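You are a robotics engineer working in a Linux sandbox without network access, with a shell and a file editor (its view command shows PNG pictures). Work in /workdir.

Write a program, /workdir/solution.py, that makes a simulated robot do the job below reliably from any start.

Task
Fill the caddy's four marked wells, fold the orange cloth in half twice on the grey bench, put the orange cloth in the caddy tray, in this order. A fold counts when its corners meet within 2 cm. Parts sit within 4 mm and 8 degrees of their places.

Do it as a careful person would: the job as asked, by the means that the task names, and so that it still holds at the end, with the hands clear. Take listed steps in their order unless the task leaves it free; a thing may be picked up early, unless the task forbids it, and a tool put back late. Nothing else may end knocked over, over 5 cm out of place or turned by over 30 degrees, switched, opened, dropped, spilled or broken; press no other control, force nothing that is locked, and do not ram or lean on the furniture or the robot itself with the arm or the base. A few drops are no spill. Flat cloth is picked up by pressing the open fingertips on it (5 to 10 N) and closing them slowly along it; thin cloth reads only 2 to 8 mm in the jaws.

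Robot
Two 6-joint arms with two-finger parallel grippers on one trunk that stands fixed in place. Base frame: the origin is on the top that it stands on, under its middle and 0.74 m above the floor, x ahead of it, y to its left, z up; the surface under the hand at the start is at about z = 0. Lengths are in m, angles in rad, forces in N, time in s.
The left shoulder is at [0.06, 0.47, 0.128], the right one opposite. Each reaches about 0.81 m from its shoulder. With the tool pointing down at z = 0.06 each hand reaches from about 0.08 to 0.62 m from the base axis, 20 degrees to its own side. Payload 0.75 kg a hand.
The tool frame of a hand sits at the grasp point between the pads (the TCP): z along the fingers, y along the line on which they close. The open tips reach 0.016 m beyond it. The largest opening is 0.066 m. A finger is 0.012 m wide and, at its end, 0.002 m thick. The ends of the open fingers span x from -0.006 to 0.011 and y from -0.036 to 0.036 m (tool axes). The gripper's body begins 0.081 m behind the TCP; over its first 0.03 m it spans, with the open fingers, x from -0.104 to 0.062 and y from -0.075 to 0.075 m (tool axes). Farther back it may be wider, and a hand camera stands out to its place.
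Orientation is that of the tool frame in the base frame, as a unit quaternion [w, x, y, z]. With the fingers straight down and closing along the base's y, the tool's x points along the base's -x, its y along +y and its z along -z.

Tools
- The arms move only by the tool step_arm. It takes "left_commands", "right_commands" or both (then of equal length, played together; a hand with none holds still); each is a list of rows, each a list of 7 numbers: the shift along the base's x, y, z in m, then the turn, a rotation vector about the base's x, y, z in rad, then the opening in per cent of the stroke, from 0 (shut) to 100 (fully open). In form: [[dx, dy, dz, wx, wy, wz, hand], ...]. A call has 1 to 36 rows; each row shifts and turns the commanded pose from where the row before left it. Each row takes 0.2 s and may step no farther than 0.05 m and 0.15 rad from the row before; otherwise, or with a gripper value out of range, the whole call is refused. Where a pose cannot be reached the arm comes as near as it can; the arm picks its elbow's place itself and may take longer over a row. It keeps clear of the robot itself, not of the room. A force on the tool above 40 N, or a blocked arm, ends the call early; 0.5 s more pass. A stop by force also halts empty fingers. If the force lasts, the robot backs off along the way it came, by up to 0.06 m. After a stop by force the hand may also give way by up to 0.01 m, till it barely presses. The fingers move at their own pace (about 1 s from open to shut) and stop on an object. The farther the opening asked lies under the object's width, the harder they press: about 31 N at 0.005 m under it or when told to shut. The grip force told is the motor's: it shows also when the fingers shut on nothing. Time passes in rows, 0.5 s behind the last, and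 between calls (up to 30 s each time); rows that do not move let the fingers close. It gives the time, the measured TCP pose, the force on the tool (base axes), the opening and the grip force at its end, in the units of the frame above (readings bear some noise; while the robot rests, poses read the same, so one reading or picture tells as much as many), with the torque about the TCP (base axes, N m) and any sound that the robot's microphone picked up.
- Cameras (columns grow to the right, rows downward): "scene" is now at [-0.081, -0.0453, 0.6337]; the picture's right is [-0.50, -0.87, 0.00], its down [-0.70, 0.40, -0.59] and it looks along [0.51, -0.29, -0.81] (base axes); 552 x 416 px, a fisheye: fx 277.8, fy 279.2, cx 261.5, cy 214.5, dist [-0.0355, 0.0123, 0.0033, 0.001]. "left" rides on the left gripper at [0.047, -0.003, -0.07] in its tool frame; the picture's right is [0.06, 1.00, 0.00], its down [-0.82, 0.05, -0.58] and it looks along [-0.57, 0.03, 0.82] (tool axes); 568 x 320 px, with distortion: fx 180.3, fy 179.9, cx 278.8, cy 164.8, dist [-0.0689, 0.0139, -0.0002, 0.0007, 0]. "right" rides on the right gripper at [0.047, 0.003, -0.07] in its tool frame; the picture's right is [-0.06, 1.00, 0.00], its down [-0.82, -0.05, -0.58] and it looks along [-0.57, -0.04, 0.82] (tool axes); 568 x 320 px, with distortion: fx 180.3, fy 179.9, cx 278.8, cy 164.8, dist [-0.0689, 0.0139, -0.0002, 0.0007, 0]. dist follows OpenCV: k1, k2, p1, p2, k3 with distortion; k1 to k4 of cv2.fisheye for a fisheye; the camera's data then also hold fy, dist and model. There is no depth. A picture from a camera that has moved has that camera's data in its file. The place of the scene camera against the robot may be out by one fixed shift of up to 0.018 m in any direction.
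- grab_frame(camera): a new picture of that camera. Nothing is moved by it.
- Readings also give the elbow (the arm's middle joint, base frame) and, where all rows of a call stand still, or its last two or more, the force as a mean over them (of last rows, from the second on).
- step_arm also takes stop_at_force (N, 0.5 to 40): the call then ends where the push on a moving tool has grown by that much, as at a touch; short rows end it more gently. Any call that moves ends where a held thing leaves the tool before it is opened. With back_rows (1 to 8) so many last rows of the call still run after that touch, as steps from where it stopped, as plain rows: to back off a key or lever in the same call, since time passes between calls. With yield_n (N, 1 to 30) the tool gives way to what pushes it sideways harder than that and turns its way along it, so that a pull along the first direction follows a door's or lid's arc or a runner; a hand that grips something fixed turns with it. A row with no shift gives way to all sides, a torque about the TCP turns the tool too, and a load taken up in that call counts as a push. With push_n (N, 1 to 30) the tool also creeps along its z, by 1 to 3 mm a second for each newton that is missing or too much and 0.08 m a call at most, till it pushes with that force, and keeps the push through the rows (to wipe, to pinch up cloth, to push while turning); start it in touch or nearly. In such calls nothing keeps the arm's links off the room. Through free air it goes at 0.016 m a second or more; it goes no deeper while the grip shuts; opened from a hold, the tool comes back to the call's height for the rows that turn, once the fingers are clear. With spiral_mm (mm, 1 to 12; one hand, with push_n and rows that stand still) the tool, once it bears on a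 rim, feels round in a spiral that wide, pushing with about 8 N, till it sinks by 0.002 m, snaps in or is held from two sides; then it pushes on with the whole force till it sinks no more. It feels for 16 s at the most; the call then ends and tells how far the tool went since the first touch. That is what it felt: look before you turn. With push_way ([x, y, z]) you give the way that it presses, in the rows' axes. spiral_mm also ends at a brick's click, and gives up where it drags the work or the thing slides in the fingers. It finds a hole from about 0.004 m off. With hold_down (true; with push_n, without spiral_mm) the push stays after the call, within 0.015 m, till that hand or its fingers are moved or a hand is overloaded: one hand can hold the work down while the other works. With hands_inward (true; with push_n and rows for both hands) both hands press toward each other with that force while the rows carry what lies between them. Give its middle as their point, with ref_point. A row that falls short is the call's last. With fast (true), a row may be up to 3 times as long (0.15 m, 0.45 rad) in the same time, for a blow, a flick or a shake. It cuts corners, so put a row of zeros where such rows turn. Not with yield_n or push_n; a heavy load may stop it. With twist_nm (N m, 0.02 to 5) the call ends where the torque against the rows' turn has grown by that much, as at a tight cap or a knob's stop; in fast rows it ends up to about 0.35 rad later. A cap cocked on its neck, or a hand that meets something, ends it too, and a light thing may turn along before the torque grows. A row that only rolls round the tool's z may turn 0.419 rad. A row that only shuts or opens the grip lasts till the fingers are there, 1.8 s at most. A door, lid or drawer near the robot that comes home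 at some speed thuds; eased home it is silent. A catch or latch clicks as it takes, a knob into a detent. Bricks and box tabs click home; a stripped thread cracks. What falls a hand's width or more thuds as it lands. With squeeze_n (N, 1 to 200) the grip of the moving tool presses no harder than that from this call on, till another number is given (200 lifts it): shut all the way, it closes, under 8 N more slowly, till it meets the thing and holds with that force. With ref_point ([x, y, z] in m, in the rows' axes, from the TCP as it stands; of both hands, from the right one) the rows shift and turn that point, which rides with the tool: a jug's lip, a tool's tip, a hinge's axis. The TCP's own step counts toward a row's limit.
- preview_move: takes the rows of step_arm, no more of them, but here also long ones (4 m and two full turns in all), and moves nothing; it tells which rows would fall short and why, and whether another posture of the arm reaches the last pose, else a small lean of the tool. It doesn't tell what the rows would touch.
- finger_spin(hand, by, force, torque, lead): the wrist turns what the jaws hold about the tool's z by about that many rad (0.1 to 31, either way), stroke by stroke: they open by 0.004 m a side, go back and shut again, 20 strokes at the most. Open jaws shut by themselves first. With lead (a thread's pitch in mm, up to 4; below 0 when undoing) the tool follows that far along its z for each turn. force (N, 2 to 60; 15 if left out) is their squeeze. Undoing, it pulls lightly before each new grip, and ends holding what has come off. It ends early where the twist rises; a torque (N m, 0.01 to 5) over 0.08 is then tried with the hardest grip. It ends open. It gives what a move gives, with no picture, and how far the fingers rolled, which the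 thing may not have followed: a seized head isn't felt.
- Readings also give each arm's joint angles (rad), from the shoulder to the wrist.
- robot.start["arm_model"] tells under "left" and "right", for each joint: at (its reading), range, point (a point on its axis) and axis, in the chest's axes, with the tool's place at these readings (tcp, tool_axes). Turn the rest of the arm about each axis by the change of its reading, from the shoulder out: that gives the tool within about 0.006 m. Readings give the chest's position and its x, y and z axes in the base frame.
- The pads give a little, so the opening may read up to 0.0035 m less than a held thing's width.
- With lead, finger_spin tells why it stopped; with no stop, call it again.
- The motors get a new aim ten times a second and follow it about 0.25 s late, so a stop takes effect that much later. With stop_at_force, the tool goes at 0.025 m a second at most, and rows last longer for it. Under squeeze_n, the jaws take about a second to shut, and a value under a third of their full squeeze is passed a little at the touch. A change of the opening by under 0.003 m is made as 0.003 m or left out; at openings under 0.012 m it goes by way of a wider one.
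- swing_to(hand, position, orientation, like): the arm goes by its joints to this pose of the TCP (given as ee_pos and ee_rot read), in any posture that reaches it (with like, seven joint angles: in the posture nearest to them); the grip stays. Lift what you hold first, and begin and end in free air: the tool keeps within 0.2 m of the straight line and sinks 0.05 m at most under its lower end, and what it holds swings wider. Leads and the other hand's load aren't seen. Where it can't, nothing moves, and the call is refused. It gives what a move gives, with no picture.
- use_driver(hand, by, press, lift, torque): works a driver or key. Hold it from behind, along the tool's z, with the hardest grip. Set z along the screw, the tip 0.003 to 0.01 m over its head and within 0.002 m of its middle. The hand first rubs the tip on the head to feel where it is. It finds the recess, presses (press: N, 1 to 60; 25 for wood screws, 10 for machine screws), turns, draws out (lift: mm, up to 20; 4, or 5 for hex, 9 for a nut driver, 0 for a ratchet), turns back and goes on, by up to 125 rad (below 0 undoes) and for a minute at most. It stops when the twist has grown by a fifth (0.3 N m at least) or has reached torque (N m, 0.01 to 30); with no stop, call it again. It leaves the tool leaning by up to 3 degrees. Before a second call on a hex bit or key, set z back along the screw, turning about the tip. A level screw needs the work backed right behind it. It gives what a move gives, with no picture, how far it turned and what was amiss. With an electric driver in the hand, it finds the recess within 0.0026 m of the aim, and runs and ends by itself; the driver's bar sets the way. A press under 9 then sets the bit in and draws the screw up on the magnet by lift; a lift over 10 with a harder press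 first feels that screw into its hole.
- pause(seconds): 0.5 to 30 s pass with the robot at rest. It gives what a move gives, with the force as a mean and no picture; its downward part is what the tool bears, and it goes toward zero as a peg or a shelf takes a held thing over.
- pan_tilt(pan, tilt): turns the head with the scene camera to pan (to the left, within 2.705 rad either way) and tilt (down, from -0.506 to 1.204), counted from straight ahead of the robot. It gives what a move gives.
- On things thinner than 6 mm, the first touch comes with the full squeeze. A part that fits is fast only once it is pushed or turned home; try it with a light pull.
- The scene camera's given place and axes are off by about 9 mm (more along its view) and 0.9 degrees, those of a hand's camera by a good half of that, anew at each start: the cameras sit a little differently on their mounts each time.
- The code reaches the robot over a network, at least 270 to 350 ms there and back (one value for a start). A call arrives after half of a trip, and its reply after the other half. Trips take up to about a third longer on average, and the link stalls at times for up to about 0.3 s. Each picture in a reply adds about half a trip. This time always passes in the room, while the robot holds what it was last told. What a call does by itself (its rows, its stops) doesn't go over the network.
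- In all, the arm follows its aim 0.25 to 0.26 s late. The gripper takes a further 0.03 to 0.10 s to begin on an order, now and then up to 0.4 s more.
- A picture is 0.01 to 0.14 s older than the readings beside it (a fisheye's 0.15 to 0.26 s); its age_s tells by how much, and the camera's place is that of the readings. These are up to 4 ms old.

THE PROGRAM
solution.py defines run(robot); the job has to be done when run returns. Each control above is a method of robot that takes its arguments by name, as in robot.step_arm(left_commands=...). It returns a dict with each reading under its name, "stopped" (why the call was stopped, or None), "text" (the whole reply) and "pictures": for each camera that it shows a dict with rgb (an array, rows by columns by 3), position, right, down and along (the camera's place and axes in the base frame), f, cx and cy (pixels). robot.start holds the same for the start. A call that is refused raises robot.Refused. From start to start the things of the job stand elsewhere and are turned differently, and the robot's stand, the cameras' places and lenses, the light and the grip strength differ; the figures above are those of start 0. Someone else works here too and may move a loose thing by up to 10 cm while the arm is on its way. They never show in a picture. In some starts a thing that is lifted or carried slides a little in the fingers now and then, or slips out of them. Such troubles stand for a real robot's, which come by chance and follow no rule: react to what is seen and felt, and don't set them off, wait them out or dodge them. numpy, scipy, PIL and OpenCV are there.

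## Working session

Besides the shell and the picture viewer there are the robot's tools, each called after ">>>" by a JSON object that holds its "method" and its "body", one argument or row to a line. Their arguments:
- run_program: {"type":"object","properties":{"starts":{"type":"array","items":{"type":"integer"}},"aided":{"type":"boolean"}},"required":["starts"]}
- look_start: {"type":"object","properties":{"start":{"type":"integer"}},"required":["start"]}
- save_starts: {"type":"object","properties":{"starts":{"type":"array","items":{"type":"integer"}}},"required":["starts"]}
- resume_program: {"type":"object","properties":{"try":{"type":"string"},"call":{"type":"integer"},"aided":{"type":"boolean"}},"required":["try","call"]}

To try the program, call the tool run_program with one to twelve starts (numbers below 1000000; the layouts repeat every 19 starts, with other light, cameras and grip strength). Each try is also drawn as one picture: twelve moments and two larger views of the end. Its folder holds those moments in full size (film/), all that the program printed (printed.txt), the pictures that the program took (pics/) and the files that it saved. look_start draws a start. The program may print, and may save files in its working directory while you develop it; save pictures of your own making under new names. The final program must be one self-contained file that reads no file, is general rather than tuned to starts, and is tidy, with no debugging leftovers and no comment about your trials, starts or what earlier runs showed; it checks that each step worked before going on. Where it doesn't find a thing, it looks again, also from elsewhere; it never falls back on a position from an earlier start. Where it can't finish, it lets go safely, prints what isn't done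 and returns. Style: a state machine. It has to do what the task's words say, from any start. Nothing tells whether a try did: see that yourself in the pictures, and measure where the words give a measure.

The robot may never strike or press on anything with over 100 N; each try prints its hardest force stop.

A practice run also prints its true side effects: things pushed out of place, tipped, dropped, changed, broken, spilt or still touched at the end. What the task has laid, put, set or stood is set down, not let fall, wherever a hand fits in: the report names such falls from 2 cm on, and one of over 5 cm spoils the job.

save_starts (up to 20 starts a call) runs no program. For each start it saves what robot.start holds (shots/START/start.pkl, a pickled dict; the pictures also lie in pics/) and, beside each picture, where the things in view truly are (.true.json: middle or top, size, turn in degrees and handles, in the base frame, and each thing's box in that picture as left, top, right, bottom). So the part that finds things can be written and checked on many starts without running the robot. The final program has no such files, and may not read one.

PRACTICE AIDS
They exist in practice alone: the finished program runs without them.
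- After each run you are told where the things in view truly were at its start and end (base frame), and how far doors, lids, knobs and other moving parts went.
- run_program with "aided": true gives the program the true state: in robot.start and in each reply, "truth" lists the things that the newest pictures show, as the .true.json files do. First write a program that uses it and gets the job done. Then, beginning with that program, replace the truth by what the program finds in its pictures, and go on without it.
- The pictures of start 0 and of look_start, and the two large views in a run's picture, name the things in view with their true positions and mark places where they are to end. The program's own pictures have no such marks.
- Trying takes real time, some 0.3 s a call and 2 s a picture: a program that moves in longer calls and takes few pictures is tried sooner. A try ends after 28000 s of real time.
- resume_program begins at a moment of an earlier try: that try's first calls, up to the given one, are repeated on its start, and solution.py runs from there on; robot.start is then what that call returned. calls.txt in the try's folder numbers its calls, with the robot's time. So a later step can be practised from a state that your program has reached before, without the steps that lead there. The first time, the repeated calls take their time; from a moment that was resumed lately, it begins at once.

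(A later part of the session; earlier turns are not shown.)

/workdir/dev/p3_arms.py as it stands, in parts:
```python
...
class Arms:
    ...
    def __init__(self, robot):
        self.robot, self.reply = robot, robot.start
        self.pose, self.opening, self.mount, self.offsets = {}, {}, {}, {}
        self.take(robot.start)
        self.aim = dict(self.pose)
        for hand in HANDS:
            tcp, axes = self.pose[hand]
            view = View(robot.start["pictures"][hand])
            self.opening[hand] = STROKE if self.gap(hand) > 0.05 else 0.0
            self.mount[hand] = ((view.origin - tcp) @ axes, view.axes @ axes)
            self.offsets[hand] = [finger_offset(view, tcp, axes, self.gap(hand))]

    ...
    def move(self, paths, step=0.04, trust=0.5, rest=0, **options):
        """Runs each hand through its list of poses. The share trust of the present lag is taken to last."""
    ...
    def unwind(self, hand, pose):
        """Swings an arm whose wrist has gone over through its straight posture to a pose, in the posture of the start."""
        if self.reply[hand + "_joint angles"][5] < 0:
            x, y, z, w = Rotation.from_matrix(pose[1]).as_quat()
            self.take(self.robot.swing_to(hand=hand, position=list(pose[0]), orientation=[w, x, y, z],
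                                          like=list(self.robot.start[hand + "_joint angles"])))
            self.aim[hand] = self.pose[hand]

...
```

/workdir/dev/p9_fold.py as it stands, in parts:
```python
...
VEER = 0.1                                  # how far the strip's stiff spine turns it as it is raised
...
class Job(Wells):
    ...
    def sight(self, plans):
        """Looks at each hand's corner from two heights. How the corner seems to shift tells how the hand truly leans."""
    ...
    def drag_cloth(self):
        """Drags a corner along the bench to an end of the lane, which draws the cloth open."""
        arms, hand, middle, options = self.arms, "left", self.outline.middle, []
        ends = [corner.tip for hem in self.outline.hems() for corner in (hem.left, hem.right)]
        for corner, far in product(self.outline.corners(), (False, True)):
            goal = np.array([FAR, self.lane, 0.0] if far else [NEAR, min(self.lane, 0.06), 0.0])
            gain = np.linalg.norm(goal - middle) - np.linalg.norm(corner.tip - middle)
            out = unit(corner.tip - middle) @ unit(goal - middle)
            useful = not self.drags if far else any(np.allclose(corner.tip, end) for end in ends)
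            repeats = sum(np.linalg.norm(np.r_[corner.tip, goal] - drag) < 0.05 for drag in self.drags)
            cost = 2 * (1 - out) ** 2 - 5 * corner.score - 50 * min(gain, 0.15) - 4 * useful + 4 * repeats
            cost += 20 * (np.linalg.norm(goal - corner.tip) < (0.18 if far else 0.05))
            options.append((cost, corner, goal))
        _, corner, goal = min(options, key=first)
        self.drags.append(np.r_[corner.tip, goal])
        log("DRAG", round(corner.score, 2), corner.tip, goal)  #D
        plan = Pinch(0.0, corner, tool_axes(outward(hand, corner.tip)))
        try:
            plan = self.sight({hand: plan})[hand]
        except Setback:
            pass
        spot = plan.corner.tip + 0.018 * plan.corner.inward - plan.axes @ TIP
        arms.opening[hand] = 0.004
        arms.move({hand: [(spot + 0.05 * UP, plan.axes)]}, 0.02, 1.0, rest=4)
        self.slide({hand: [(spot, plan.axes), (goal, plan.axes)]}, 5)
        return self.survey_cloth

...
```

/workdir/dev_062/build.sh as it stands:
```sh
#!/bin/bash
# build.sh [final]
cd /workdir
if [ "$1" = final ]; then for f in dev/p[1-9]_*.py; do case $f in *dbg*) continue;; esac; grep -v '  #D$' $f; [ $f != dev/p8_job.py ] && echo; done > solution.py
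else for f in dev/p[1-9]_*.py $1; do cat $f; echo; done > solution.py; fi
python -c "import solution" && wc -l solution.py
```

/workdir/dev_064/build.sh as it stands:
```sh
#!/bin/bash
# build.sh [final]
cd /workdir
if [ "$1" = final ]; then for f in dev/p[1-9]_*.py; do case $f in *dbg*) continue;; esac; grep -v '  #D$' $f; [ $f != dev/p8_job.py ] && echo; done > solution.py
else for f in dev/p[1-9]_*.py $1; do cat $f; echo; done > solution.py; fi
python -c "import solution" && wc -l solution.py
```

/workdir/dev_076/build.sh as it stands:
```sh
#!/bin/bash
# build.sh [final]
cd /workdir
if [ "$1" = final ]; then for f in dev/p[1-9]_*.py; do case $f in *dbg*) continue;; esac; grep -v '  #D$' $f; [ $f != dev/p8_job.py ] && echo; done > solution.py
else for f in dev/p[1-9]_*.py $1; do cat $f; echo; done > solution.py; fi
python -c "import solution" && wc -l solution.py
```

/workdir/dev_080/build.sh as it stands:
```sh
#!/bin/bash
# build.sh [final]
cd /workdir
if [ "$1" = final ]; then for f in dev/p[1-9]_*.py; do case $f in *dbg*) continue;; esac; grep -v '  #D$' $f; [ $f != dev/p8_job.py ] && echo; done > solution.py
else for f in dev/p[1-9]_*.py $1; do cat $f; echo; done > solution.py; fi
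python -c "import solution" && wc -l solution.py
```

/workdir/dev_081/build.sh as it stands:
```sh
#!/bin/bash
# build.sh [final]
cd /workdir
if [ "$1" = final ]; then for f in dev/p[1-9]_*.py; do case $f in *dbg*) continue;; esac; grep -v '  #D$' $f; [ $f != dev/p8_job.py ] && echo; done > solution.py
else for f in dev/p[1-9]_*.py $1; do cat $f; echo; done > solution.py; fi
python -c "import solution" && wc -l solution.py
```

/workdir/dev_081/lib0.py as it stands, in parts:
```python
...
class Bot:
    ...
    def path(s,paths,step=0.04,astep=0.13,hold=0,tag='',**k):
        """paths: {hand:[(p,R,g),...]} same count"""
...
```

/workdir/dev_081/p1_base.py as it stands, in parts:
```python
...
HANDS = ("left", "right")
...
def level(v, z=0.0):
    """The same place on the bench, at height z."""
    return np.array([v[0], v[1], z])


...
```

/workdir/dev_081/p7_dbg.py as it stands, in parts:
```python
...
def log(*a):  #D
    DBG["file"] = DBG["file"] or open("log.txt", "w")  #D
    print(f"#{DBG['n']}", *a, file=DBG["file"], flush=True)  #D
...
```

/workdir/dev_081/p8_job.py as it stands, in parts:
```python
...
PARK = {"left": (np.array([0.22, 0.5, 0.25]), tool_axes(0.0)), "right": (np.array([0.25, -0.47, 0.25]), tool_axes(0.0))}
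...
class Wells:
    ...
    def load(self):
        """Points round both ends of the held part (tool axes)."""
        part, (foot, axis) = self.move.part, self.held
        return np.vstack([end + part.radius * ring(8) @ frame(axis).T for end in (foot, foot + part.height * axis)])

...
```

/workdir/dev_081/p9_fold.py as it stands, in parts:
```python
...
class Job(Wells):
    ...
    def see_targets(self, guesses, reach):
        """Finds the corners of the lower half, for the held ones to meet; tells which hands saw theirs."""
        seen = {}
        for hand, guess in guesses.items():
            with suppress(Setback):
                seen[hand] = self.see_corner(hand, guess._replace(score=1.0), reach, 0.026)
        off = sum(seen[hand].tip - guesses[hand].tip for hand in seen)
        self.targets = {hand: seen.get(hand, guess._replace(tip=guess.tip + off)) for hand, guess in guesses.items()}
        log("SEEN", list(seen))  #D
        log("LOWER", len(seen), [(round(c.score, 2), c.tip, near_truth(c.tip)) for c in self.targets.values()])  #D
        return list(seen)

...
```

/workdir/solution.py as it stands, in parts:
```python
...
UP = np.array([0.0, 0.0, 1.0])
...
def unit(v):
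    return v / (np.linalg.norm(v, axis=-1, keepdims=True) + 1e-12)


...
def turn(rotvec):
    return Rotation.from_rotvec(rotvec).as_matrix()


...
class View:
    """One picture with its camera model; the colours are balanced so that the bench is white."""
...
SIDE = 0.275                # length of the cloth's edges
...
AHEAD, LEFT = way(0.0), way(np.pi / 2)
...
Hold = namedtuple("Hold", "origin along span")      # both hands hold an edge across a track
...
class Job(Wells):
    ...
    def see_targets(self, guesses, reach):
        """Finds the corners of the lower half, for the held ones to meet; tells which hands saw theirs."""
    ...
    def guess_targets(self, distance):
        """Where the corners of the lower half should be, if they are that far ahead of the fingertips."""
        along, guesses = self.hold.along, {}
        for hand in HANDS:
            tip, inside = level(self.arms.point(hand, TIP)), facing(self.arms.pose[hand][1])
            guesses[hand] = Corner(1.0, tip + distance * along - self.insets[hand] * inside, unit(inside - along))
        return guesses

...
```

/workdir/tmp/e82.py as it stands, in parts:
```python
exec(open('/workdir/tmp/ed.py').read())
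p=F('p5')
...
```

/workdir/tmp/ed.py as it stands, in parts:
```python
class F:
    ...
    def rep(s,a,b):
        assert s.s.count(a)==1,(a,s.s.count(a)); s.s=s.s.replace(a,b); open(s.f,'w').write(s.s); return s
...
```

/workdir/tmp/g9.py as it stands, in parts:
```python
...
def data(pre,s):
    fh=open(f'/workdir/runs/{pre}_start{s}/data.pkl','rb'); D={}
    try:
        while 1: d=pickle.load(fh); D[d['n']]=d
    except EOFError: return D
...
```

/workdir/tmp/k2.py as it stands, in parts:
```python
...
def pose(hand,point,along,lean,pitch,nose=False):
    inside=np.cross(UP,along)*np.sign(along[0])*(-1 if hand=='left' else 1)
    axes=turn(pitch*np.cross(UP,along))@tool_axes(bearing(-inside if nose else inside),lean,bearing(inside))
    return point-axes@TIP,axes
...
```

```bash
cd /workdir; cat dev/p5_cloth.py dev/p1_base.py
```

```text
# ---------------------------------------------------------------- the cloth

SIDE = 0.275                # length of the cloth's edges
INSET = 0.018               # an edge is pinched this far from its end
BITE = 0.035                # the length of cloth that a pinch gathers
JAWS = 0.06                 # the opening at which a pinch begins
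END_SPAN = 0.08             # about as far apart the fingertips hold the end of the strip that the first fold makes
PITCH = 0.65                # how far the fingers point back when they let an edge go
VAGUE = 0.05                # a corner with a score this low is no more than a point on an edge

Corner = namedtuple("Corner", "score tip inward")
Edge = namedtuple("Edge", "flaw left right middle span out")      # its corners as one sees them from outside
Pinch = namedtuple("Pinch", "cost corner axes")


def fit_line(points):
    """The middle of the points, their direction from the first to the last, and how far they stray from it."""
    middle = points.mean(0)
    _, spread, axes = np.linalg.svd(points - middle, full_matrices=False)
    return middle, axes[0] * np.sign(axes[0] @ (points[-1] - points[0])), spread[1] / np.sqrt(len(points))


def crossing(a, along_a, b, along_b):
    return a + along_a * np.cross(b - a, along_b)[2] / (np.cross(along_a, along_b)[2] + 1e-12)


class Outline:
    """The cloth's outline on the bench as one picture shows it, counter-clockwise in even steps."""

    STEP = 0.002

    def __init__(self, view, middle, half, cell):
        self.plan = plan = Plan(middle, half, cell, 0.002)
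        orange = np.uint8(plan.lay(view, view.mask("orange", 1.2) & view.free) > 0.5)
        contours = cv2.findContours(orange, cv2.RETR_EXTERNAL, cv2.CHAIN_APPROX_NONE)[0]
        contour = max(contours, key=cv2.contourArea, default=np.zeros((1, 1, 2), np.int32))
        self.area = cv2.contourArea(contour) * cell ** 2
        if self.area < 3e-4:
            raise Setback("the cloth is not in sight")
        points = gaussian_filter1d(plan.place(contour[::-1, 0]), 1.0, axis=0, mode="wrap")
        length = np.r_[0, np.cumsum(np.linalg.norm(np.diff(points, axis=0), axis=1))]
        steps = np.arange(0, length[-1], self.STEP)
        self.points = np.c_[np.interp(steps, length, points[:, 0]), np.interp(steps, length, points[:, 1]), 0 * steps]
        clear = cv2.erode(np.uint8(view.free), np.ones((7, 7), np.uint8), borderValue=0)
        self.seen = view.holds(clear, view.project(self.points))
        self.seen &= np.abs(self.points - middle)[:, :2].max(1) < half - 3 * cell
        self.middle = level(plan.place(np.argwhere(plan.fill(self.points))[:, ::-1].mean(0)))
        self.view = view  #D

    def arm(self, index, side, length):
        """The outline that leads off a point to one side, as far as it is seen."""
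        indices = (index + side * np.arange(2, int(length / self.STEP))) % len(self.points)
        return self.points[indices[np.cumprod(self.seen[indices]) > 0]]

    def corners(self, length=0.045):
        """The outline's tips, in its order; the score is near 1 for a sharp right angle between straight edges."""
        ahead, behind = (unit(np.roll(self.points, shift, axis=0) - self.points) for shift in (-7, 7))
        bend = np.arctan2(np.cross(-behind, ahead)[:, 2], (-behind * ahead).sum(1))
        corners = []
        for index in np.flatnonzero((bend > 0.6) & (bend == maximum_filter1d(bend, 13, mode="wrap")) & self.seen):
            arms = [self.arm(index, side, length) for side in (1, -1)]
            if min(map(len, arms)) < 6:
                continue
            (a, along_a, stray_a), (b, along_b, stray_b) = map(fit_line, arms)
            tip, angle = crossing(a, along_a, b, along_b), np.arccos(np.clip(along_a @ along_b, -1, 1))
            blunt = np.linalg.norm(tip - self.points[index])
            flaws = np.array([(angle - 1.53) / 0.3, stray_a / 0.002, stray_b / 0.002, blunt / 0.007])
            tip = tip if blunt < 0.006 else self.points[index]
            corners.append(Corner(1 / (1 + flaws @ flaws), tip, unit(along_a + along_b)))
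        return corners

    def beyond(self, corner, out, aside, reach):
        """How far beyond a supposed corner the edge that faces out lies, at its end aside; NaN if it is not seen."""
        normals = np.cross(unit(np.roll(self.points, -4, axis=0) - np.roll(self.points, 4, axis=0)), UP)
        gaps, places = np.array([out, aside]) @ (self.points - corner).T
        edge = self.seen & (normals @ out > 0.85) & (np.abs(gaps) < reach) & (places > -0.09) & (places < reach)
        return np.median(gaps[edge][np.argsort(-places[edge])[:20]]) if edge.sum() > 7 else np.nan

    def edge(self, left, right):
        """The outline from one corner to another; the flaw is near 0 for a straight edge between square corners."""
        start, end = (np.linalg.norm(self.points - corner.tip, axis=1).argmin() for corner in (left, right))
        points = np.roll(self.points, -start, axis=0)[:(end - start) % len(self.points) + 1]
        along = unit(right.tip - left.tip)
        out = np.cross(along, UP)
        bow = np.abs((points - left.tip) @ out).max()
        slants = np.arccos(np.clip([along @ left.inward, -along @ right.inward], -1, 1))
        flaw = (bow / 0.015) ** 2 + (((slants - 0.75) / 0.25) ** 2).sum() + 0.3 * (1 / left.score + 1 / right.score - 2)
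        return Edge(flaw, left, right, (left.tip + right.tip) / 2, np.linalg.norm(right.tip - left.tip), out)

    def hems(self, limit=3.5):
        """The edges that seem to be a whole side of the cloth, best first. Ripples shorten an opened cloth's sides."""
        edges = [self.edge(*pair) for pair in permutations(self.corners(), 2)]
        slack = 0.03 if self.area > 0.75 * SIDE ** 2 else 0.018
        edges = [edge._replace(flaw=edge.flaw + max((edge.span - SIDE) / 0.015, (SIDE - edge.span) / slack) ** 2)
                 for edge in edges]
        return sorted((edge for edge in edges if edge.flaw < limit), key=first)

    def stretches(self):
        """The straight parts of the outline that begin at a corner; long ones from good corners first."""
        edges = []
        for corner, side in product(self.corners(), (1, -1)):
            points = self.arm(np.linalg.norm(self.points - corner.tip, axis=1).argmin(), side, 0.25)
            while len(points) * self.STEP > 0.14 and fit_line(points)[2] > 0.004:
                points = points[:-3]
            if len(points) * self.STEP > 0.14:
                along = fit_line(points)[1]
                edge = self.edge(*(corner, Corner(VAGUE, points[-1], unit(side * np.cross(UP, along) - along)))[::side])
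                edges.append(edge._replace(flaw=-corner.score - 3 * edge.span))
        return sorted(edges, key=first)

    def is_folded(self, times):
        """Whether the outline is that of the cloth folded in half once, or twice."""
        spans = np.sort([side.span for side in self.sides()])
        sizes = SIDE / np.array([2, 2, times, times])
        return np.abs(spans / sizes - 1.1).max() < 0.35 and abs(self.area / (sizes[0] * sizes[3]) - 1.02) < 0.25

    def sides(self):
        """The edges of the least rectangle round the outline."""
        tips = np.c_[cv2.boxPoints(cv2.minAreaRect(np.float32(self.points[:, :2]))), np.zeros(4)]
        alongs = unit(np.roll(tips, -1, 0) - tips)
        corners = [Corner(1.0, *corner) for corner in zip(tips, unit(alongs - np.roll(alongs, 1, 0)))]
        return [self.edge(*pair) for pair in zip(corners, corners[1:] + corners[:1])]


def facing(axes):
    """The way that a hand's camera faces."""
    return unit(np.cross(axes[:, 1], UP))


def sweep_of(plan):
    """The way into the cloth along the line of the jaws."""
    jaws = unit(level(plan.axes[:, 1]))
    return jaws * np.sign(jaws @ plan.corner.inward)


def pinch_at(plan, bite=BITE):
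    """The pose with one fingertip on the cloth beside the corner and the other on the bench beyond the edge.

    A leaning finger stands on one end of its tip."""
    toe = TIP + [np.clip(-0.025 * plan.axes[2, 0], -0.005, 0.005), 0, 0]
    return plan.corner.tip + INSET * facing(plan.axes) + (bite - JAWS / 2) * sweep_of(plan) - plan.axes @ toe, plan.axes


def lean_for(span):
    """How far the hands lean apart so that their bodies keep clear of each other, with the fingertips that near."""
    return np.interp(span, (0.07, 0.15, 0.22), (0.66, 0.42, 0.12))


def room_cost(hand, tcp, axes, obstacles):
    """Lower for more room round the open hand and a more natural posture; infinite where it cannot be done."""
    if not (reachable(hand, tcp, axes, 0.58) and reachable(hand, tcp + 0.03 * UP, axes)):
        return np.inf
    near = np.vstack([obstacles[np.linalg.norm(obstacles[:, :2] - tcp[:2], axis=1) < 0.22], POLE])
    room = clearance(tcp + hand_points(STROKE) @ axes.T, near)
    return 0.3 * spin_of(hand, (tcp, axes)) ** 2 + max(0.0, 0.02 - room) ** 2 / 1e-4 if room > 0.003 else np.inf


def pinches(hand, corner, other, obstacles):
    """The ways to pinch an edge at one end, facing the other, with both fingertips on the bench."""
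    plans = []
    for skew, lean in product((0.0, 0.25, -0.25), (0.0, 0.15, -0.15, 0.3, -0.3, 0.45, 0.6)):
        plan = Pinch(0.0, corner, tool_axes(bearing(other.tip - corner.tip) + skew, lean))
        cost = 16 * skew ** 2 + 3 * (lean - 0.1) ** 2 + room_cost(hand, *pinch_at(plan), obstacles)
        plans.append(plan._replace(cost=cost))
    return plans


def pinch_pair(edge, obstacles):
    """Pinches for both hands at an edge's ends, or None."""
    pairs = [(left.cost + right.cost, left, right) for a, b in ((edge.left, edge.right), (edge.right, edge.left))
             if unit(a.tip - b.tip)[1] > -0.15
             for left, right in product(pinches("left", a, b, obstacles), pinches("right", b, a, obstacles))]
    for cost, *plans in sorted(pairs, key=first):
        if cost < 6 and apart(*map(pinch_at, plans)):
            return dict(zip(HANDS, plans))
    return None


def left_of(along):
    """The way across a track that is to the robot's left."""
    return np.cross(UP, along) * np.sign(along[0])


def abreast(middle, along, span, pitch=0.0):
    """The poses of both hands that hold an edge across a direction, their fingertips that far apart.

    The fingers are pitched back against that direction. A hand leans farther aside where its arm would fall short."""
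    left, poses, least = left_of(along), {}, lean_for(span)
    for hand, outside in zip(HANDS, (left, -left)):
        for lean in np.linspace(least, min(least + 0.3, 0.7), 7):
            axes = turn(pitch * np.cross(UP, along)) @ tool_axes(bearing(-outside), lean)
            poses[hand] = (middle + span / 2 * outside - axes @ TIP, axes)
            if np.linalg.norm(poses[hand][0] - WRIST_TO_TCP * axes[:, 2] - SHOULDER[hand]) < 0.58:
                break
    return poses


def flip_cost(end, along, obstacles):
    """The cost of folding the strip over from the end that has its middle there."""
    places = [end + 0.005 * along] + [end + (x - end[0]) * along + 0.02 * UP for x in (0.2, 0.39)]
    return 20 * end[1] + sum(room_cost(hand, *pose, obstacles)
                             for place in places for hand, pose in abreast(place, along, END_SPAN).items())
"""Fill the caddy's wells, fold the cloth twice and lay it in the caddy's tray."""
from collections import Counter, namedtuple
from contextlib import suppress
from itertools import permutations, product

import cv2
import numpy as np
from scipy.ndimage import gaussian_filter1d, maximum_filter1d
from scipy.spatial.transform import Rotation

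# ---------------------------------------------------------------- geometry

UP = np.array([0.0, 0.0, 1.0])
HANDS = ("left", "right")
SHOULDER = {"left": np.array([0.06, 0.47, 0.128]), "right": np.array([0.06, -0.47, 0.128])}
UPPER_ARM, FOREARM, WRIST_TO_TCP = 0.3059, 0.3, 0.2
ROCK = 0.09                                 # how far a hand is rocked to find how level its jaws are
SLACK = np.array([0.015, 0.045, 0.03, 0.012, 0.018, 0.016])     # more than friction lets each joint trail by
STROKE = 0.066
TIP = np.array([0.003, 0.0, 0.016])         # middle of the fingertips, tool axes
WALL_X, TALL = 0.72, 0.5
POLE = np.array([[0.0, 0.0, 0.045, TALL]])  # the head's pole as an obstacle: x, y, radius, top


def first(pair):
    return pair[0]


def unit(v):
    return v / (np.linalg.norm(v, axis=-1, keepdims=True) + 1e-12)


def wrap(angle):
    return (angle + np.pi) % (2 * np.pi) - np.pi


def level(v, z=0.0):
    """The same place on the bench, at height z."""
    return np.array([v[0], v[1], z])


def way(angle):
    return np.array([np.cos(angle), np.sin(angle), 0.0])


def bearing(v):
    return np.arctan2(v[1], v[0])


def turn(rotvec):
    return Rotation.from_rotvec(rotvec).as_matrix()


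def turn_between(start, end):
    return Rotation.from_matrix(end @ start.T).as_rotvec()


def tool_axes(yaw, lean=0.0, toward=None):
    """Fingers down, the camera facing along yaw, then the fingers leant toward a bearing."""
    toward = yaw if toward is None else toward
    return turn(lean * way(toward - np.pi / 2)) @ turn(yaw * UP) @ np.diag([-1.0, 1.0, -1.0])


def lean_of(axes):
    return np.arccos(min(-axes[2, 2], 1.0))


def other_hand(hand):
    return HANDS[1 - HANDS.index(hand)]


def outward(hand, point):
    return bearing(point - SHOULDER[hand])


def reachable(hand, point, axes, span=0.585):
    """Whether the arm holds this pose elbow-up, clear of its joint limits and of a straight wrist."""
    wrist = point - WRIST_TO_TCP * axes[:, 2] - SHOULDER[hand]
    reach = np.linalg.norm(wrist)
    past_pole = np.clip(-SHOULDER[hand][:2] @ wrist[:2] / (wrist[:2] @ wrist[:2]), 0, 1) * wrist + SHOULDER[hand]
    if not 0.17 < reach < span or np.linalg.norm(past_pole[:2]) < 0.11:
        return False
    slope = np.arctan2(np.hypot(wrist[0], wrist[1]), wrist[2])
    fore = slope + np.arccos((FOREARM ** 2 + reach ** 2 - UPPER_ARM ** 2) / (2 * FOREARM * reach))
    m = (turn(bearing(wrist) * UP) @ turn([0, fore, 0])).T @ axes
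    roll, pitch, spin = np.arctan2(m[1, 2], m[0, 2]), lean_of(-m), np.arctan2(m[2, 1], -m[2, 0])
    return abs(bearing(wrist)) < 2.2 and abs(roll) < 1.5 and 0.25 < pitch < 2.1 and abs(spin) < 2.85


def within_reach(hand, point, axes, span=0.592):
    """The pose, with the fingers leant outward as far as the arm needs to get to the point."""
    out = point - SHOULDER[hand]
    for _ in range(30):
        if np.linalg.norm(out - WRIST_TO_TCP * axes[:, 2]) > span:
            axes = turn(0.04 * np.cross(axes[:, 2], unit(out))) @ axes
    return point, axes


# ---------------------------------------------------------------- pictures

# hue range in degrees, least saturation, range of brightness (the bench has 1)
COLOURS = {
    "teal": (178, 201, 0.25, 0.0, 1.2),
    "blue": (203, 222, 0.30, 0.3, 1.6),
    "green": (115, 155, 0.30, 0.25, 1.4),
    "red": (-10, 13, 0.35, 0.3, 1.5),
    "brown": (12, 40, 0.22, 0.15, 0.66),
    "orange": (16, 38, 0.30, 0.15, 2.0),
}


class View:
    """One picture with its camera model; the colours are balanced so that the bench is white."""

    def __init__(self, shot):
        self.origin = np.array(shot["position"], float)
        self.axes = np.array([shot["right"], shot["down"], shot["along"]], float)
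        self.focal = np.array([shot["f"], shot["fy"]])
        self.centre = np.array([shot["cx"], shot["cy"]])
        self.dist = np.array(shot["dist"], float)
        self.fisheye = shot["model"] == "fisheye"
        rgb = np.asarray(shot["rgb"], np.float32)
        self.height, self.width = rgb.shape[:2]
        some = rgb[::3, ::3].reshape(-1, 3)
        top = some.max(1)
        grey = some[(top > 90) & (top < 250) & (some.min(1) > 0.68 * top)]
        self.rgb = rgb / (np.median(grey, 0) if len(grey) > 50 else np.float32(170))
        self.hue, self.sat, self.val = cv2.split(
            cv2.cvtColor(cv2.GaussianBlur(self.rgb, (0, 0), 0.8), cv2.COLOR_RGB2HSV))
        self.free = np.ones((self.height, self.width), bool)        # pixels that nothing known covers

    def mask(self, colour, strict=1.0):
        if colour == "white":
            return (self.sat < 0.2) & (self.val > 0.55)
        if colour == "black":
            return (self.sat < 0.3) & (self.val < 0.5)
        low, high, sat, dark, bright = COLOURS[colour]
        tinted = ((self.hue - low) % 360 < high - low) & (self.sat > strict * sat)
        return tinted & (self.val > dark) & (self.val < bright)

    def project(self, points):
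        local = (np.asarray(points) - self.origin) @ self.axes.T
        xy = local[..., :2] / np.maximum(local[..., 2:], 1e-3)
        r2 = (xy ** 2).sum(-1, keepdims=True)
        k = self.dist
        if self.fisheye:
            r = np.sqrt(r2) + 1e-9
            t = np.arctan(r)
            xy = xy * t * np.polyval([*k[::-1], 1.0], t * t) / r
        else:
            r2 = np.minimum(r2, 6.0)
            skew = 2 * xy * (xy @ k[[3, 2]])[..., None] + r2 * k[[3, 2]]
            xy = xy * (1 + r2 * (k[0] + r2 * (k[1] + r2 * k[4]))) + skew
        return xy * self.focal + self.centre

    def rays(self, pixels):
        pixels = np.asarray(pixels, float).reshape(-1, 1, 2)
        matrix = np.diag([*self.focal, 1.0])
        matrix[:2, 2] = self.centre
        undo = cv2.fisheye.undistortPoints if self.fisheye else cv2.undistortPoints
        xy = undo(pixels, matrix, self.dist).reshape(-1, 2)
        return unit(np.c_[xy, np.ones(len(xy))] @ self.axes)

    def on_plane(self, pixels, z=0.0):
        rays = self.rays(pixels)
        return self.origin + rays * ((z - self.origin[2]) / np.minimum(rays[:, 2:], -0.05))

    def inside(self, pixels, margin=2):
        return ((pixels >= margin) & (pixels < np.array([self.width, self.height]) - 1 - margin)).all(-1)

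    def sample(self, image, pixels):
        """Values of an image at a two-dimensional array of pixel positions; 0 beyond the picture."""
        pixels = np.asarray(pixels, np.float32)
        return cv2.remap(image.astype(np.float32), pixels[..., 0], pixels[..., 1], cv2.INTER_LINEAR)

    def holds(self, mask, pixels):
        return self.sample(mask, pixels[None])[0] > 0.5

    def snap(self, signal, pixels, normals, reach):
        """Moves each pixel along its normal to where the signal falls most steeply; also gives that fall."""
        steps = np.arange(-reach - 1.0, reach + 1.25, 0.5)
        along = normals[:, ::-1] * [1, -1]
        lines = pixels[:, None] + steps[:, None] * normals[:, None]
        profile = sum(self.sample(signal, lines + side * along[:, None]) for side in (-1, 0, 1)) / 3
        fall = profile[:, :-3] - profile[:, 3:]
        fall = np.linalg.norm(fall, axis=-1) if fall.ndim == 3 else fall
        middle = steps[:-3] + 0.75
        best = (fall * (1 - 0.4 * (middle / reach) ** 2))[:, 1:-1].argmax(1) + 1
        before, peak, after = (fall[np.arange(len(best)), best + i] for i in (-1, 0, 1))
        shift = np.clip(0.5 * (after - before) / np.maximum(2 * peak - before - after, 1e-6), -1, 1)
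        return pixels + (middle[best] + 0.5 * shift)[:, None] * normals, peak

    def normals(self, points, tangents, away):
        """Picture normals of edges through points, on the side to which away points."""
        pixels = self.project(points)
        normals = unit(self.project(points + 1e-3 * tangents) - pixels)[:, ::-1] * [1, -1]
        side = ((self.project(points + 1e-3 * away) - pixels) * normals).sum(1, keepdims=True)
        return pixels, normals * np.where(side < 0, -1, 1)


class Plan:
    """A square grid over a level plane, onto which pictures are laid out as seen from above."""

    def __init__(self, middle, half, cell, z=0.0):
        self.cell, self.size = cell, 2 * int(half / cell) + 1
        self.corner = np.array(middle[:2]) - cell * (self.size // 2)
        grid = np.stack(np.meshgrid(*[np.arange(self.size)] * 2), -1)
        self.points = np.dstack([self.place(grid), np.full(grid.shape[:2], z)])

    def place(self, cells):
        return self.corner + np.asarray(cells) * self.cell

    def cells(self, points):
        return (np.asarray(points)[..., :2] - self.corner) / self.cell

    def lay(self, view, image):
        return view.sample(image, view.project(self.points))

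    def fill(self, polygon):
        image = np.zeros((self.size, self.size), np.uint8)
        return cv2.fillPoly(image, [np.int32(np.round(16 * self.cells(polygon)))], 1, shift=4)


def hull(points):
    return cv2.convexHull(np.float32(points)[:, :2].copy())[:, 0].astype(float)


def ring(count, start=0.0, end=2 * np.pi):
    angles = start + (np.arange(count) + 0.5) * (end - start) / count
    return np.c_[np.cos(angles), np.sin(angles), np.zeros(count)]
```

```bash
cd /workdir; cat > tmp/e82b.py <<'EOF'
exec(open('/workdir/tmp/ed.py').read())
F('p3').rep('''        if self.reply[hand + "_joint angles"][5] < 0:
            x, y, z, w''','''        if self.reply[hand + "_joint angles"][5] < 0:
            log("UNWIND", hand)  #D
            with suppress(Setback):
                self.move({hand: [(level(self.pose[hand][0], pose[0][2]), self.pose[hand][1])]})
            x, y, z, w''')
F('p8').rep('''        for hand in HANDS:
            tcp, axes = arms.pose[hand]
            if np.linalg.norm(tcp - PARK[hand][0]) > 0.04:''','''        for hand in HANDS:
            arms.unwind(hand, PARK[hand])
            tcp, axes = arms.pose[hand]
            if np.linalg.norm(tcp - PARK[hand][0]) > 0.04:''')
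F('p9').rep('''        try:
            plan = self.sight({hand: plan})[hand]
        except Setback:
            pass
''','''        with suppress(Setback):
            plan = self.sight({hand: plan})[hand]
''')
EOF
python tmp/e82b.py; cat tmp/ed.py; python - <<'EOF'
import pickle
f=open('/workdir/runs/081_start3/data.pkl','rb')
d=pickle.load(f); print(d['name'], d['r'].keys())
import numpy as np
a=[]
try:
    while True:
        d=pickle.load(f)
        if 'left_joint angles' in d['r']: a.append((d['n'],d['r']['left_joint angles'][5],d['r']['right_joint angles'][5]))
        else: print(d['name'], list(d['r'].keys())) if d['n']<30 else None
except EOFError: pass
a=np.array(a); print(a[:,1].min(), a[:,2].min(), a[a[:,1]<0][:3])
EOF
```

```text
class F:
    def __init__(s,n): s.f='/workdir/dev/'+[x for x in __import__('os').listdir('/workdir/dev') if x.startswith(n) and x.endswith('.py')][0]; s.s=open(s.f).read()
    def rep(s,a,b):
        assert s.s.count(a)==1,(a,s.s.count(a)); s.s=s.s.replace(a,b); open(s.f,'w').write(s.s); return s
    def between(s,a,b,new):
        assert s.s.count(a)==1,(a,s.s.count(a)); i=s.s.index(a); j=s.s.index(b,i+1) if b else len(s.s); s.s=s.s[:i]+new+s.s[j:]; open(s.f,'w').write(s.s); return s
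step_arm dict_keys(['stopped', 'text', 't', 'left_ee_pos', 'left_ee_rot', 'left_wrist_force', 'left_mean force', 'left_ft_torque', 'left_finger_gap', 'left_finger_force', 'left_joint angles', 'left_elbow', 'right_ee_pos', 'right_ee_rot', 'right_wrist_force', 'right_mean force', 'right_ft_torque', 'right_finger_gap', 'right_finger_force', 'right_joint angles', 'right_elbow', "left joints allow a turn about the tool's z of", "right joints allow a turn about the tool's z of", 'chest position', 'chest axes', 'head pan, tilt', 'truth', 'pictures'])
grab_frame ['stopped', 'text', 'taken', 'truth', 'pictures']
grab_frame ['stopped', 'text', 'taken', 'truth', 'pictures']
grab_frame ['stopped', 'text', 'taken', 'truth', 'pictures']
grab_frame ['stopped', 'text', 'taken', 'truth', 'pictures']
grab_frame ['stopped', 'text', 'taken', 'truth', 'pictures']
grab_frame ['stopped', 'text', 'taken', 'truth', 'pictures']
grab_frame ['stopped', 'text', 'taken', 'truth', 'pictures']
grab_frame ['stopped', 'text', 'taken', 'truth', 'pictures']
grab_frame ['stopped', 'text', 'taken', 'truth', 'pictures']
grab_frame ['stopped', 'text', 'taken', 'truth', 'pictures']
-1.827 0.421 [[ 2.660e+02 -1.400e-02  1.258e+00]
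 [ 2.670e+02 -2.440e-01  1.246e+00]
 [ 2.680e+02 -7.210e-01  1.079e+00]]
```

```bash
cd /workdir; echo 'V = dict(cap=2100)' > tmp/x_v.py; dev/build.sh tmp/x_v.py; python -m pyflakes solution.py 2>/dev/null | head; cat tmp/q.py; ls runs | tail -14
```

```text
2159 solution.py
import sys,re,glob
pre=sys.argv[1]; starts=sys.argv[2:] or sorted(int(d.split('start')[-1]) for d in glob.glob(f'/workdir/runs/{pre}_start*'))
for s in starts:
    out=[]
    for l in open(f'/workdir/runs/{pre}_start{s}/log.txt'):
        l=re.sub(r'np\.float64|array','',l.strip()); l=re.sub(r'\s+',' ',l); n,_,r=l.partition(' ')
        if r.startswith('AREA'): out.append(f'{n} A{r.split()[1]}')
        elif r.startswith('DRAG'): out.append('drag'+('F' if '[0.62' in r[-25:] else 'N'))
        elif r.startswith('SETBACK'): out.append(f'{n}!!'+r[8:58])
        elif r.startswith('PINCH'): out.append(f'{n} PINCH'+r.split()[1])
        elif r.startswith('BARE'): out.append('bare'+r.split()[1][:4])
        elif r.startswith('LOWER'): out.append('low'+r.split()[1]+'/'+','.join(re.findall(r'\(\((\d\.\d+)\)',r)))
        elif r.startswith('TURN'): out.append('turn'+r.split()[1]+r.split()[2][0])
        elif r.startswith('CARRY'): out.append(f'{n} CARRY')
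        elif re.match('T (FOLD|END)',r): out.append(f'{n} **'+r.split()[1]+r.split('meet')[1].replace(' ',''))
        elif r.startswith('== STATE spread'): out.append('spread')
        elif r.startswith('T survey') and 'meet []' not in r and len(out)>1 and out[-2][:4]=='turn': out.append(r.split('meet')[1].replace(' ',''))
    print(f'--{s}:',' '.join(out))
080_start8
080_start9
081_start0
081_start1
081_start10
081_start11
081_start12
081_start15
081_start16
081_start17
081_start18
081_start3
081_start5
081_start8
```

```bash
cd /workdir/tmp; cat ds2.py; echo ------; cat ev2.py; echo -----; cat rp.py
```

```text
# collect the looks at the lower corners
from rp import *
from g1 import starts
out=[]
for pre in sys.argv[1:]:
  for st in starts(pre):
    R=Run(pre,st); L=R.L
    for i,x in enumerate(L):
        if x['tag'] in('FOLD1','FOLD2'):
            k=max(k for k in range(i) if L[k]['tag']==('short' if x['tag']=='FOLD1' else 'over'))
            p=max(j for j in range(k) if L[j]['tag']=='PINCH'); ins=[float(v) for v in re.findall(r'float64\((.*?)\)',L[p]['l'])[:2]]
            looks=[]
            for y in L[k:i]:
                if y['tag'] in('short','over','high'):
                    ns=[n for n in R.grabs if y['n']<n<=y['n']+2]
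                    if len(ns)<2: continue
                    V={R.D[n]['k']['camera']:R.look(n) for n in ns}
                    for v in V.values(): v.rgb=None; v.m=v.mask('orange',1.2); v.hue=v.sat=v.val=None
                    looks.append(dict(tag=y['tag'],c=y['c']/1000,tips=y['tips']/1000,V={h:v.__dict__ for h,v in V.items()},pose=dict(R.arms.pose),n=y['n']))
            out.append(dict(pre=pre,st=st,fold=x['tag'],looks=looks,ins=ins))
pickle.dump(out,open('ds2.pkl','wb')); print(len(out))
------
import pickle,sys,numpy as np
src=''.join(open('/workdir/dev/'+f).read() for f in ('p1_base.py','p2_vision.py','p3_arms.py','p4_parts.py','p5_cloth.py'))
def log(*a): pass
exec(src)
def mk(d):
    v=View.__new__(View); v.__dict__.update(d); v.mask=lambda *a:d['m']; return v
def reach_of(o,point,out,aside,reach,n=25):
    """how far the outline's edge facing out lies beyond the point, at its end that is farthest aside"""
    normals=np.cross(unit(np.roll(o.points,-4,0)-np.roll(o.points,4,0)),UP)
    off=o.points-point; a,b=off@out,off@aside
    ok=o.seen&(normals@out>0.85)&(np.abs(a)<reach)&(b<reach)&(b>-0.09)
    if ok.sum()<8: return None
    return np.median(a[ok][np.argsort(-b[ok])[:n]])
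D=pickle.load(open('ds2.pkl','rb'))
f=lambda v:'   -' if v is None else '%4d'%round(1000*v)
for d in D:
    c=d['looks'][0]['c']; lo=np.argsort(c[:,2])[:2]; one=d['fold']=='FOLD1'
    line=''
    for lk in d['looks']:
        c=lk['c']; lo=sorted(lo,key=lambda k:-c[k,1]); t=lk['tips']
        across=unit(level(t[0]-t[1])); along=np.cross(across,UP)*(-1 if one else 1)
        for h,sg in (('left',1),('right',-1)):
            if not one and h=='right': continue
            tr=level(c[lo[0 if h=='left' else 1]]) if one else level(c[lo[0]])
            line+=' |' if h=='left' else ' '
            for cam in ([h] if one else HANDS):
                o=Outline(mk(lk['V'][cam]),tr,0.11,0.001)
                line+='('+f(reach_of(o,tr,along,sg*across,0.05))+f(reach_of(o,tr,sg*across,along,0.05,15))+')'
    print(d['fold'][-1],'%2d'%d['st'],line,'' if one else 'other corner '+f((c[lo[1]]-c[lo[0]])@along)+f((c[lo[1]]-c[lo[0]])@across))
-----
# calibrated hand views of a run
import sys,glob,pickle,os,json,re,numpy as np,cv2
sys.path.insert(0,'/workdir/tmp')
src=''.join(open('/workdir/dev/'+f).read() for f in ('p1_base.py','p2_vision.py','p3_arms.py','p4_parts.py','p5_cloth.py'))
def log(*a): pass
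exec(src)
from g9 import data
from g7 import rows
S0=pickle.load(open(sorted(glob.glob('/workdir/shots/*/start.pkl'))[0],'rb'))
class Fake:
    start=S0
class Run:
    def __init__(s,pre,st):
        s.D=data(pre,st); r=f'/workdir/runs/{pre}_start{st}'; s.L=rows(pre,st)
        s.grabs=[n for n,d in s.D.items() if d['name']=='grab_frame']
        pics=sorted(glob.glob(r+'/pics/*.png'),key=lambda x:int(os.path.basename(x).split('_')[0]))[-len(s.grabs):]
        s.pic=dict(zip(s.grabs,pics)); s.arms=Arms(Fake()); s.arms.robot=s
        for h in HANDS:
            p=dict(json.load(open(f'{r}/pics/000_{h}.json'))); s.arms.offsets[h]=[]
        for n in s.grabs:
            h=s.D[n]['k']['camera']
            if h in HANDS and len(s.arms.offsets[h])<3 and s.reading(n)[h+'_finger_gap']>0.065: s.look(n)
    def reading(s,n):
        while 'left_finger_gap' not in s.D[n]['r']:
            n-=1
            if n==0: return S0
        return s.D[n]['r']
    def grab_frame(s,camera):
        p=dict(s.D[s.n]['r']['pictures'][camera]); p['rgb']=cv2.imread(s.pic[s.n])[...,::-1]; return dict(pictures={camera:p})
    def look(s,n):
        s.n=n; s.arms.take(s.reading(n)); return s.arms.look(s.D[n]['k']['camera'])
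```

```bash
cd /workdir/tmp; cat > sm.py <<'EOF'
import pickle,sys,numpy as np
sys.path.insert(0,'/workdir')
import solution as S
from solution import *
S.log=lambda *a: print(*a)
S.show=lambda *a,**k: None
def mk(d):
    v=View.__new__(View); v.__dict__.update(d); v.mask=lambda *a:d['m']; return v
D=pickle.load(open('ds2.pkl','rb'))
for d in D[:6]:
    one=d['fold']=='FOLD1'
    J=Job.__new__(Job)
    class A: pass
    J.arms=A(); J.creases=[] if one else [AHEAD]; J.insets=dict(zip(HANDS,d['ins']))
    for i,lk in enumerate(d['looks']):
        J.arms.look=lambda h: mk(lk['V'][h]); J.arms.point=lambda h,_: lk['tips'][HANDS.index(h)]
        t=lk['tips']; across=unit(level(t[0]-t[1])); along=np.cross(across,UP)*(-1 if one else 1)
        if i==0:
            J.hold=Hold(level(t.mean(0))-0.07*along,along,np.linalg.norm(t[0]-t[1]))
            J.guess_targets(along if one else turn(VEER*UP)@along, SIDE if one else SIDE/2+0.005)
        print(d['fold'],d['st'],lk['tag'], J.see_targets(0.06 if i==0 else 0.04), (1000*lk['c'][np.argsort(lk['c'][:,2])[:2]]).round().tolist())
EOF
python sm.py 2>&1 | grep -v AIM | head -70
```

```text
EDGES left [-1. 22.] [0.86]
EDGES right [ 3. 20.] [0.72]
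LOWER 1 [(array([0.3054, 0.1959, 0.    ]), None), (array([ 0.2986, -0.0816,  0.    ]), None)]
FOLD1 0 short True [[290.0, -76.0, 1.0], [310.0, 195.0, 6.0]]
EDGES left [15.  4.] [0.86]
EDGES right [-2.  8.] [0.77]
LOWER 1 [(array([0.2901, 0.2001, 0.    ]), None), (array([ 0.3009, -0.074 ,  0.    ]), None)]
FOLD1 0 high True [[300.0, -75.0, 1.0], [292.0, 198.0, 6.0]]
EDGES left [nan  0.] []
EDGES right [-3.  7.] [0.95]
LOWER 1 [(array([0.2927, 0.2004, 0.    ]), None), (array([ 0.3032, -0.0671,  0.    ]), None)]
FOLD1 0 high True [[307.0, -73.0, 1.0], [279.0, 199.0, 6.0]]
EDGES left [ 4. nan] []
EDGES right [20.  1.] [0.44]
LOWER 1 [(array([0.3538, 0.0867, 0.    ]), None), (array([ 0.3885, -0.0519,  0.    ]), None)]
FOLD2 0 over True [[356.0, 88.0, 5.0], [359.0, 55.0, 7.0]]
EDGES left [-2.  5.] [0.91]
EDGES right [-12.  -5.] [0.78]
LOWER 1 [(array([0.3512, 0.0917, 0.    ]), None), (array([ 0.3772, -0.059 ,  0.    ]), None)]
FOLD2 0 high True [[356.0, 88.0, 5.0], [359.0, 55.0, 7.0]]
EDGES left [nan -0.] []
EDGES right [-3. -1.] [0.6]
LOWER 1 [(array([0.3485, 0.0911, 0.    ]), None), (array([ 0.3747, -0.0603,  0.    ]), None)]
FOLD2 0 high True [[356.0, 88.0, 5.0], [359.0, 55.0, 7.0]]
EDGES left [-10.   9.] [0.96]
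EDGES right [10.  6.] [0.74]
LOWER 1 [(array([0.3105, 0.2343, 0.    ]), None), (array([ 0.2874, -0.0436,  0.    ]), None)]
FOLD1 1 short True [[297.0, 226.0, 1.0], [299.0, -44.0, 11.0]]
EDGES left [10. -1.] [0.95]
EDGES right [-8.  1.] [0.71]
LOWER 1 [(array([0.3004, 0.2337, 0.    ]), None), (array([ 0.2955, -0.0435,  0.    ]), None)]
FOLD1 1 high True [[291.0, 227.0, 1.0], [302.0, -43.0, 12.0]]
EDGES left [nan -8.] []
EDGES right [-12.  -1.] [0.67]
LOWER 1 [(array([0.312 , 0.2253, 0.    ]), None), (array([ 0.3072, -0.0452,  0.    ]), None)]
FOLD1 1 high True [[285.0, 230.0, 1.0], [306.0, -40.0, 10.0]]
EDGES left [ 22. -52.] [0.32]
EDGES right [ 4. nan] []
LOWER 1 [(array([0.379 , 0.0965, 0.    ]), None), (array([ 0.381 , -0.0477,  0.    ]), None)]
FOLD2 1 over True [[349.0, 141.0, 1.0], [376.0, 106.0, 1.0]]
EDGES left [-5.  8.] [0.22]
EDGES right [-22.  27.] [0.37 0.21]
LOWER 1 [(array([0.3764, 0.1056, 0.    ]), None), (array([ 0.3669, -0.0159,  0.    ]), None)]
FOLD2 1 high True [[350.0, 141.0, 1.0], [376.0, 106.0, 1.0]]
EDGES left [-33.  32.] [0.91]
EDGES right [nan  5.] []
LOWER 1 [(array([0.3472, 0.1413, 0.    ]), None), (array([ 0.3349, -0.0077,  0.    ]), None)]
FOLD2 1 high True [[350.0, 141.0, 1.0], [376.0, 105.0, 1.0]]
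EDGES left [ 24. -28.] [0.89]
EDGES right [11. 10.] []
LOWER 0 [(array([0.2785, 0.2397, 0.    ]), None), (array([0.2923, 0.0025, 0.    ]), None)]
FOLD1 3 short False [[281.0, 247.0, 1.0], [343.0, -2.0, 11.0]]
EDGES left [8. 9.] [0.94]
EDGES right [-14. -13.] []
LOWER 0 [(array([0.27  , 0.2485, 0.    ]), None), (array([ 0.3072, -0.0095,  0.    ]), None)]
FOLD1 3 high False [[266.0, 251.0, 1.0], [343.0, -1.0, 11.0]]
EDGES left [nan  1.] []
EDGES right [ nan -14.] []
LOWER 1 [(array([0.2698, 0.2497, 0.    ]), None), (array([ 0.3093, -0.0235,  0.    ]), None)]
FOLD1 3 high True [[266.0, 251.0, 1.0], [343.0, -1.0, 11.0]]
EDGES left [-11. -16.] [0.82]
EDGES right [-41.  -8.] [0.91]
LOWER 1 [(array([0.3123, 0.2207, 0.    ]), None), (array([ 0.3434, -0.0459,  0.    ]), None)]
FOLD1 5 short True [[358.0, -51.0, 1.0], [310.0, 216.0, 6.0]]
EDGES left [12. -1.] [0.89]
EDGES right [-13.  -3.] [0.9]
LOWER 1 [(array([0.3007, 0.2178, 0.    ]), None), (array([ 0.3566, -0.0472,  0.    ]), None)]
FOLD1 5 high True [[367.0, -48.0, 1.0], [299.0, 217.0, 6.0]]
EDGES left [nan -3.] []
EDGES right [-15.  -5.] [0.93]
```

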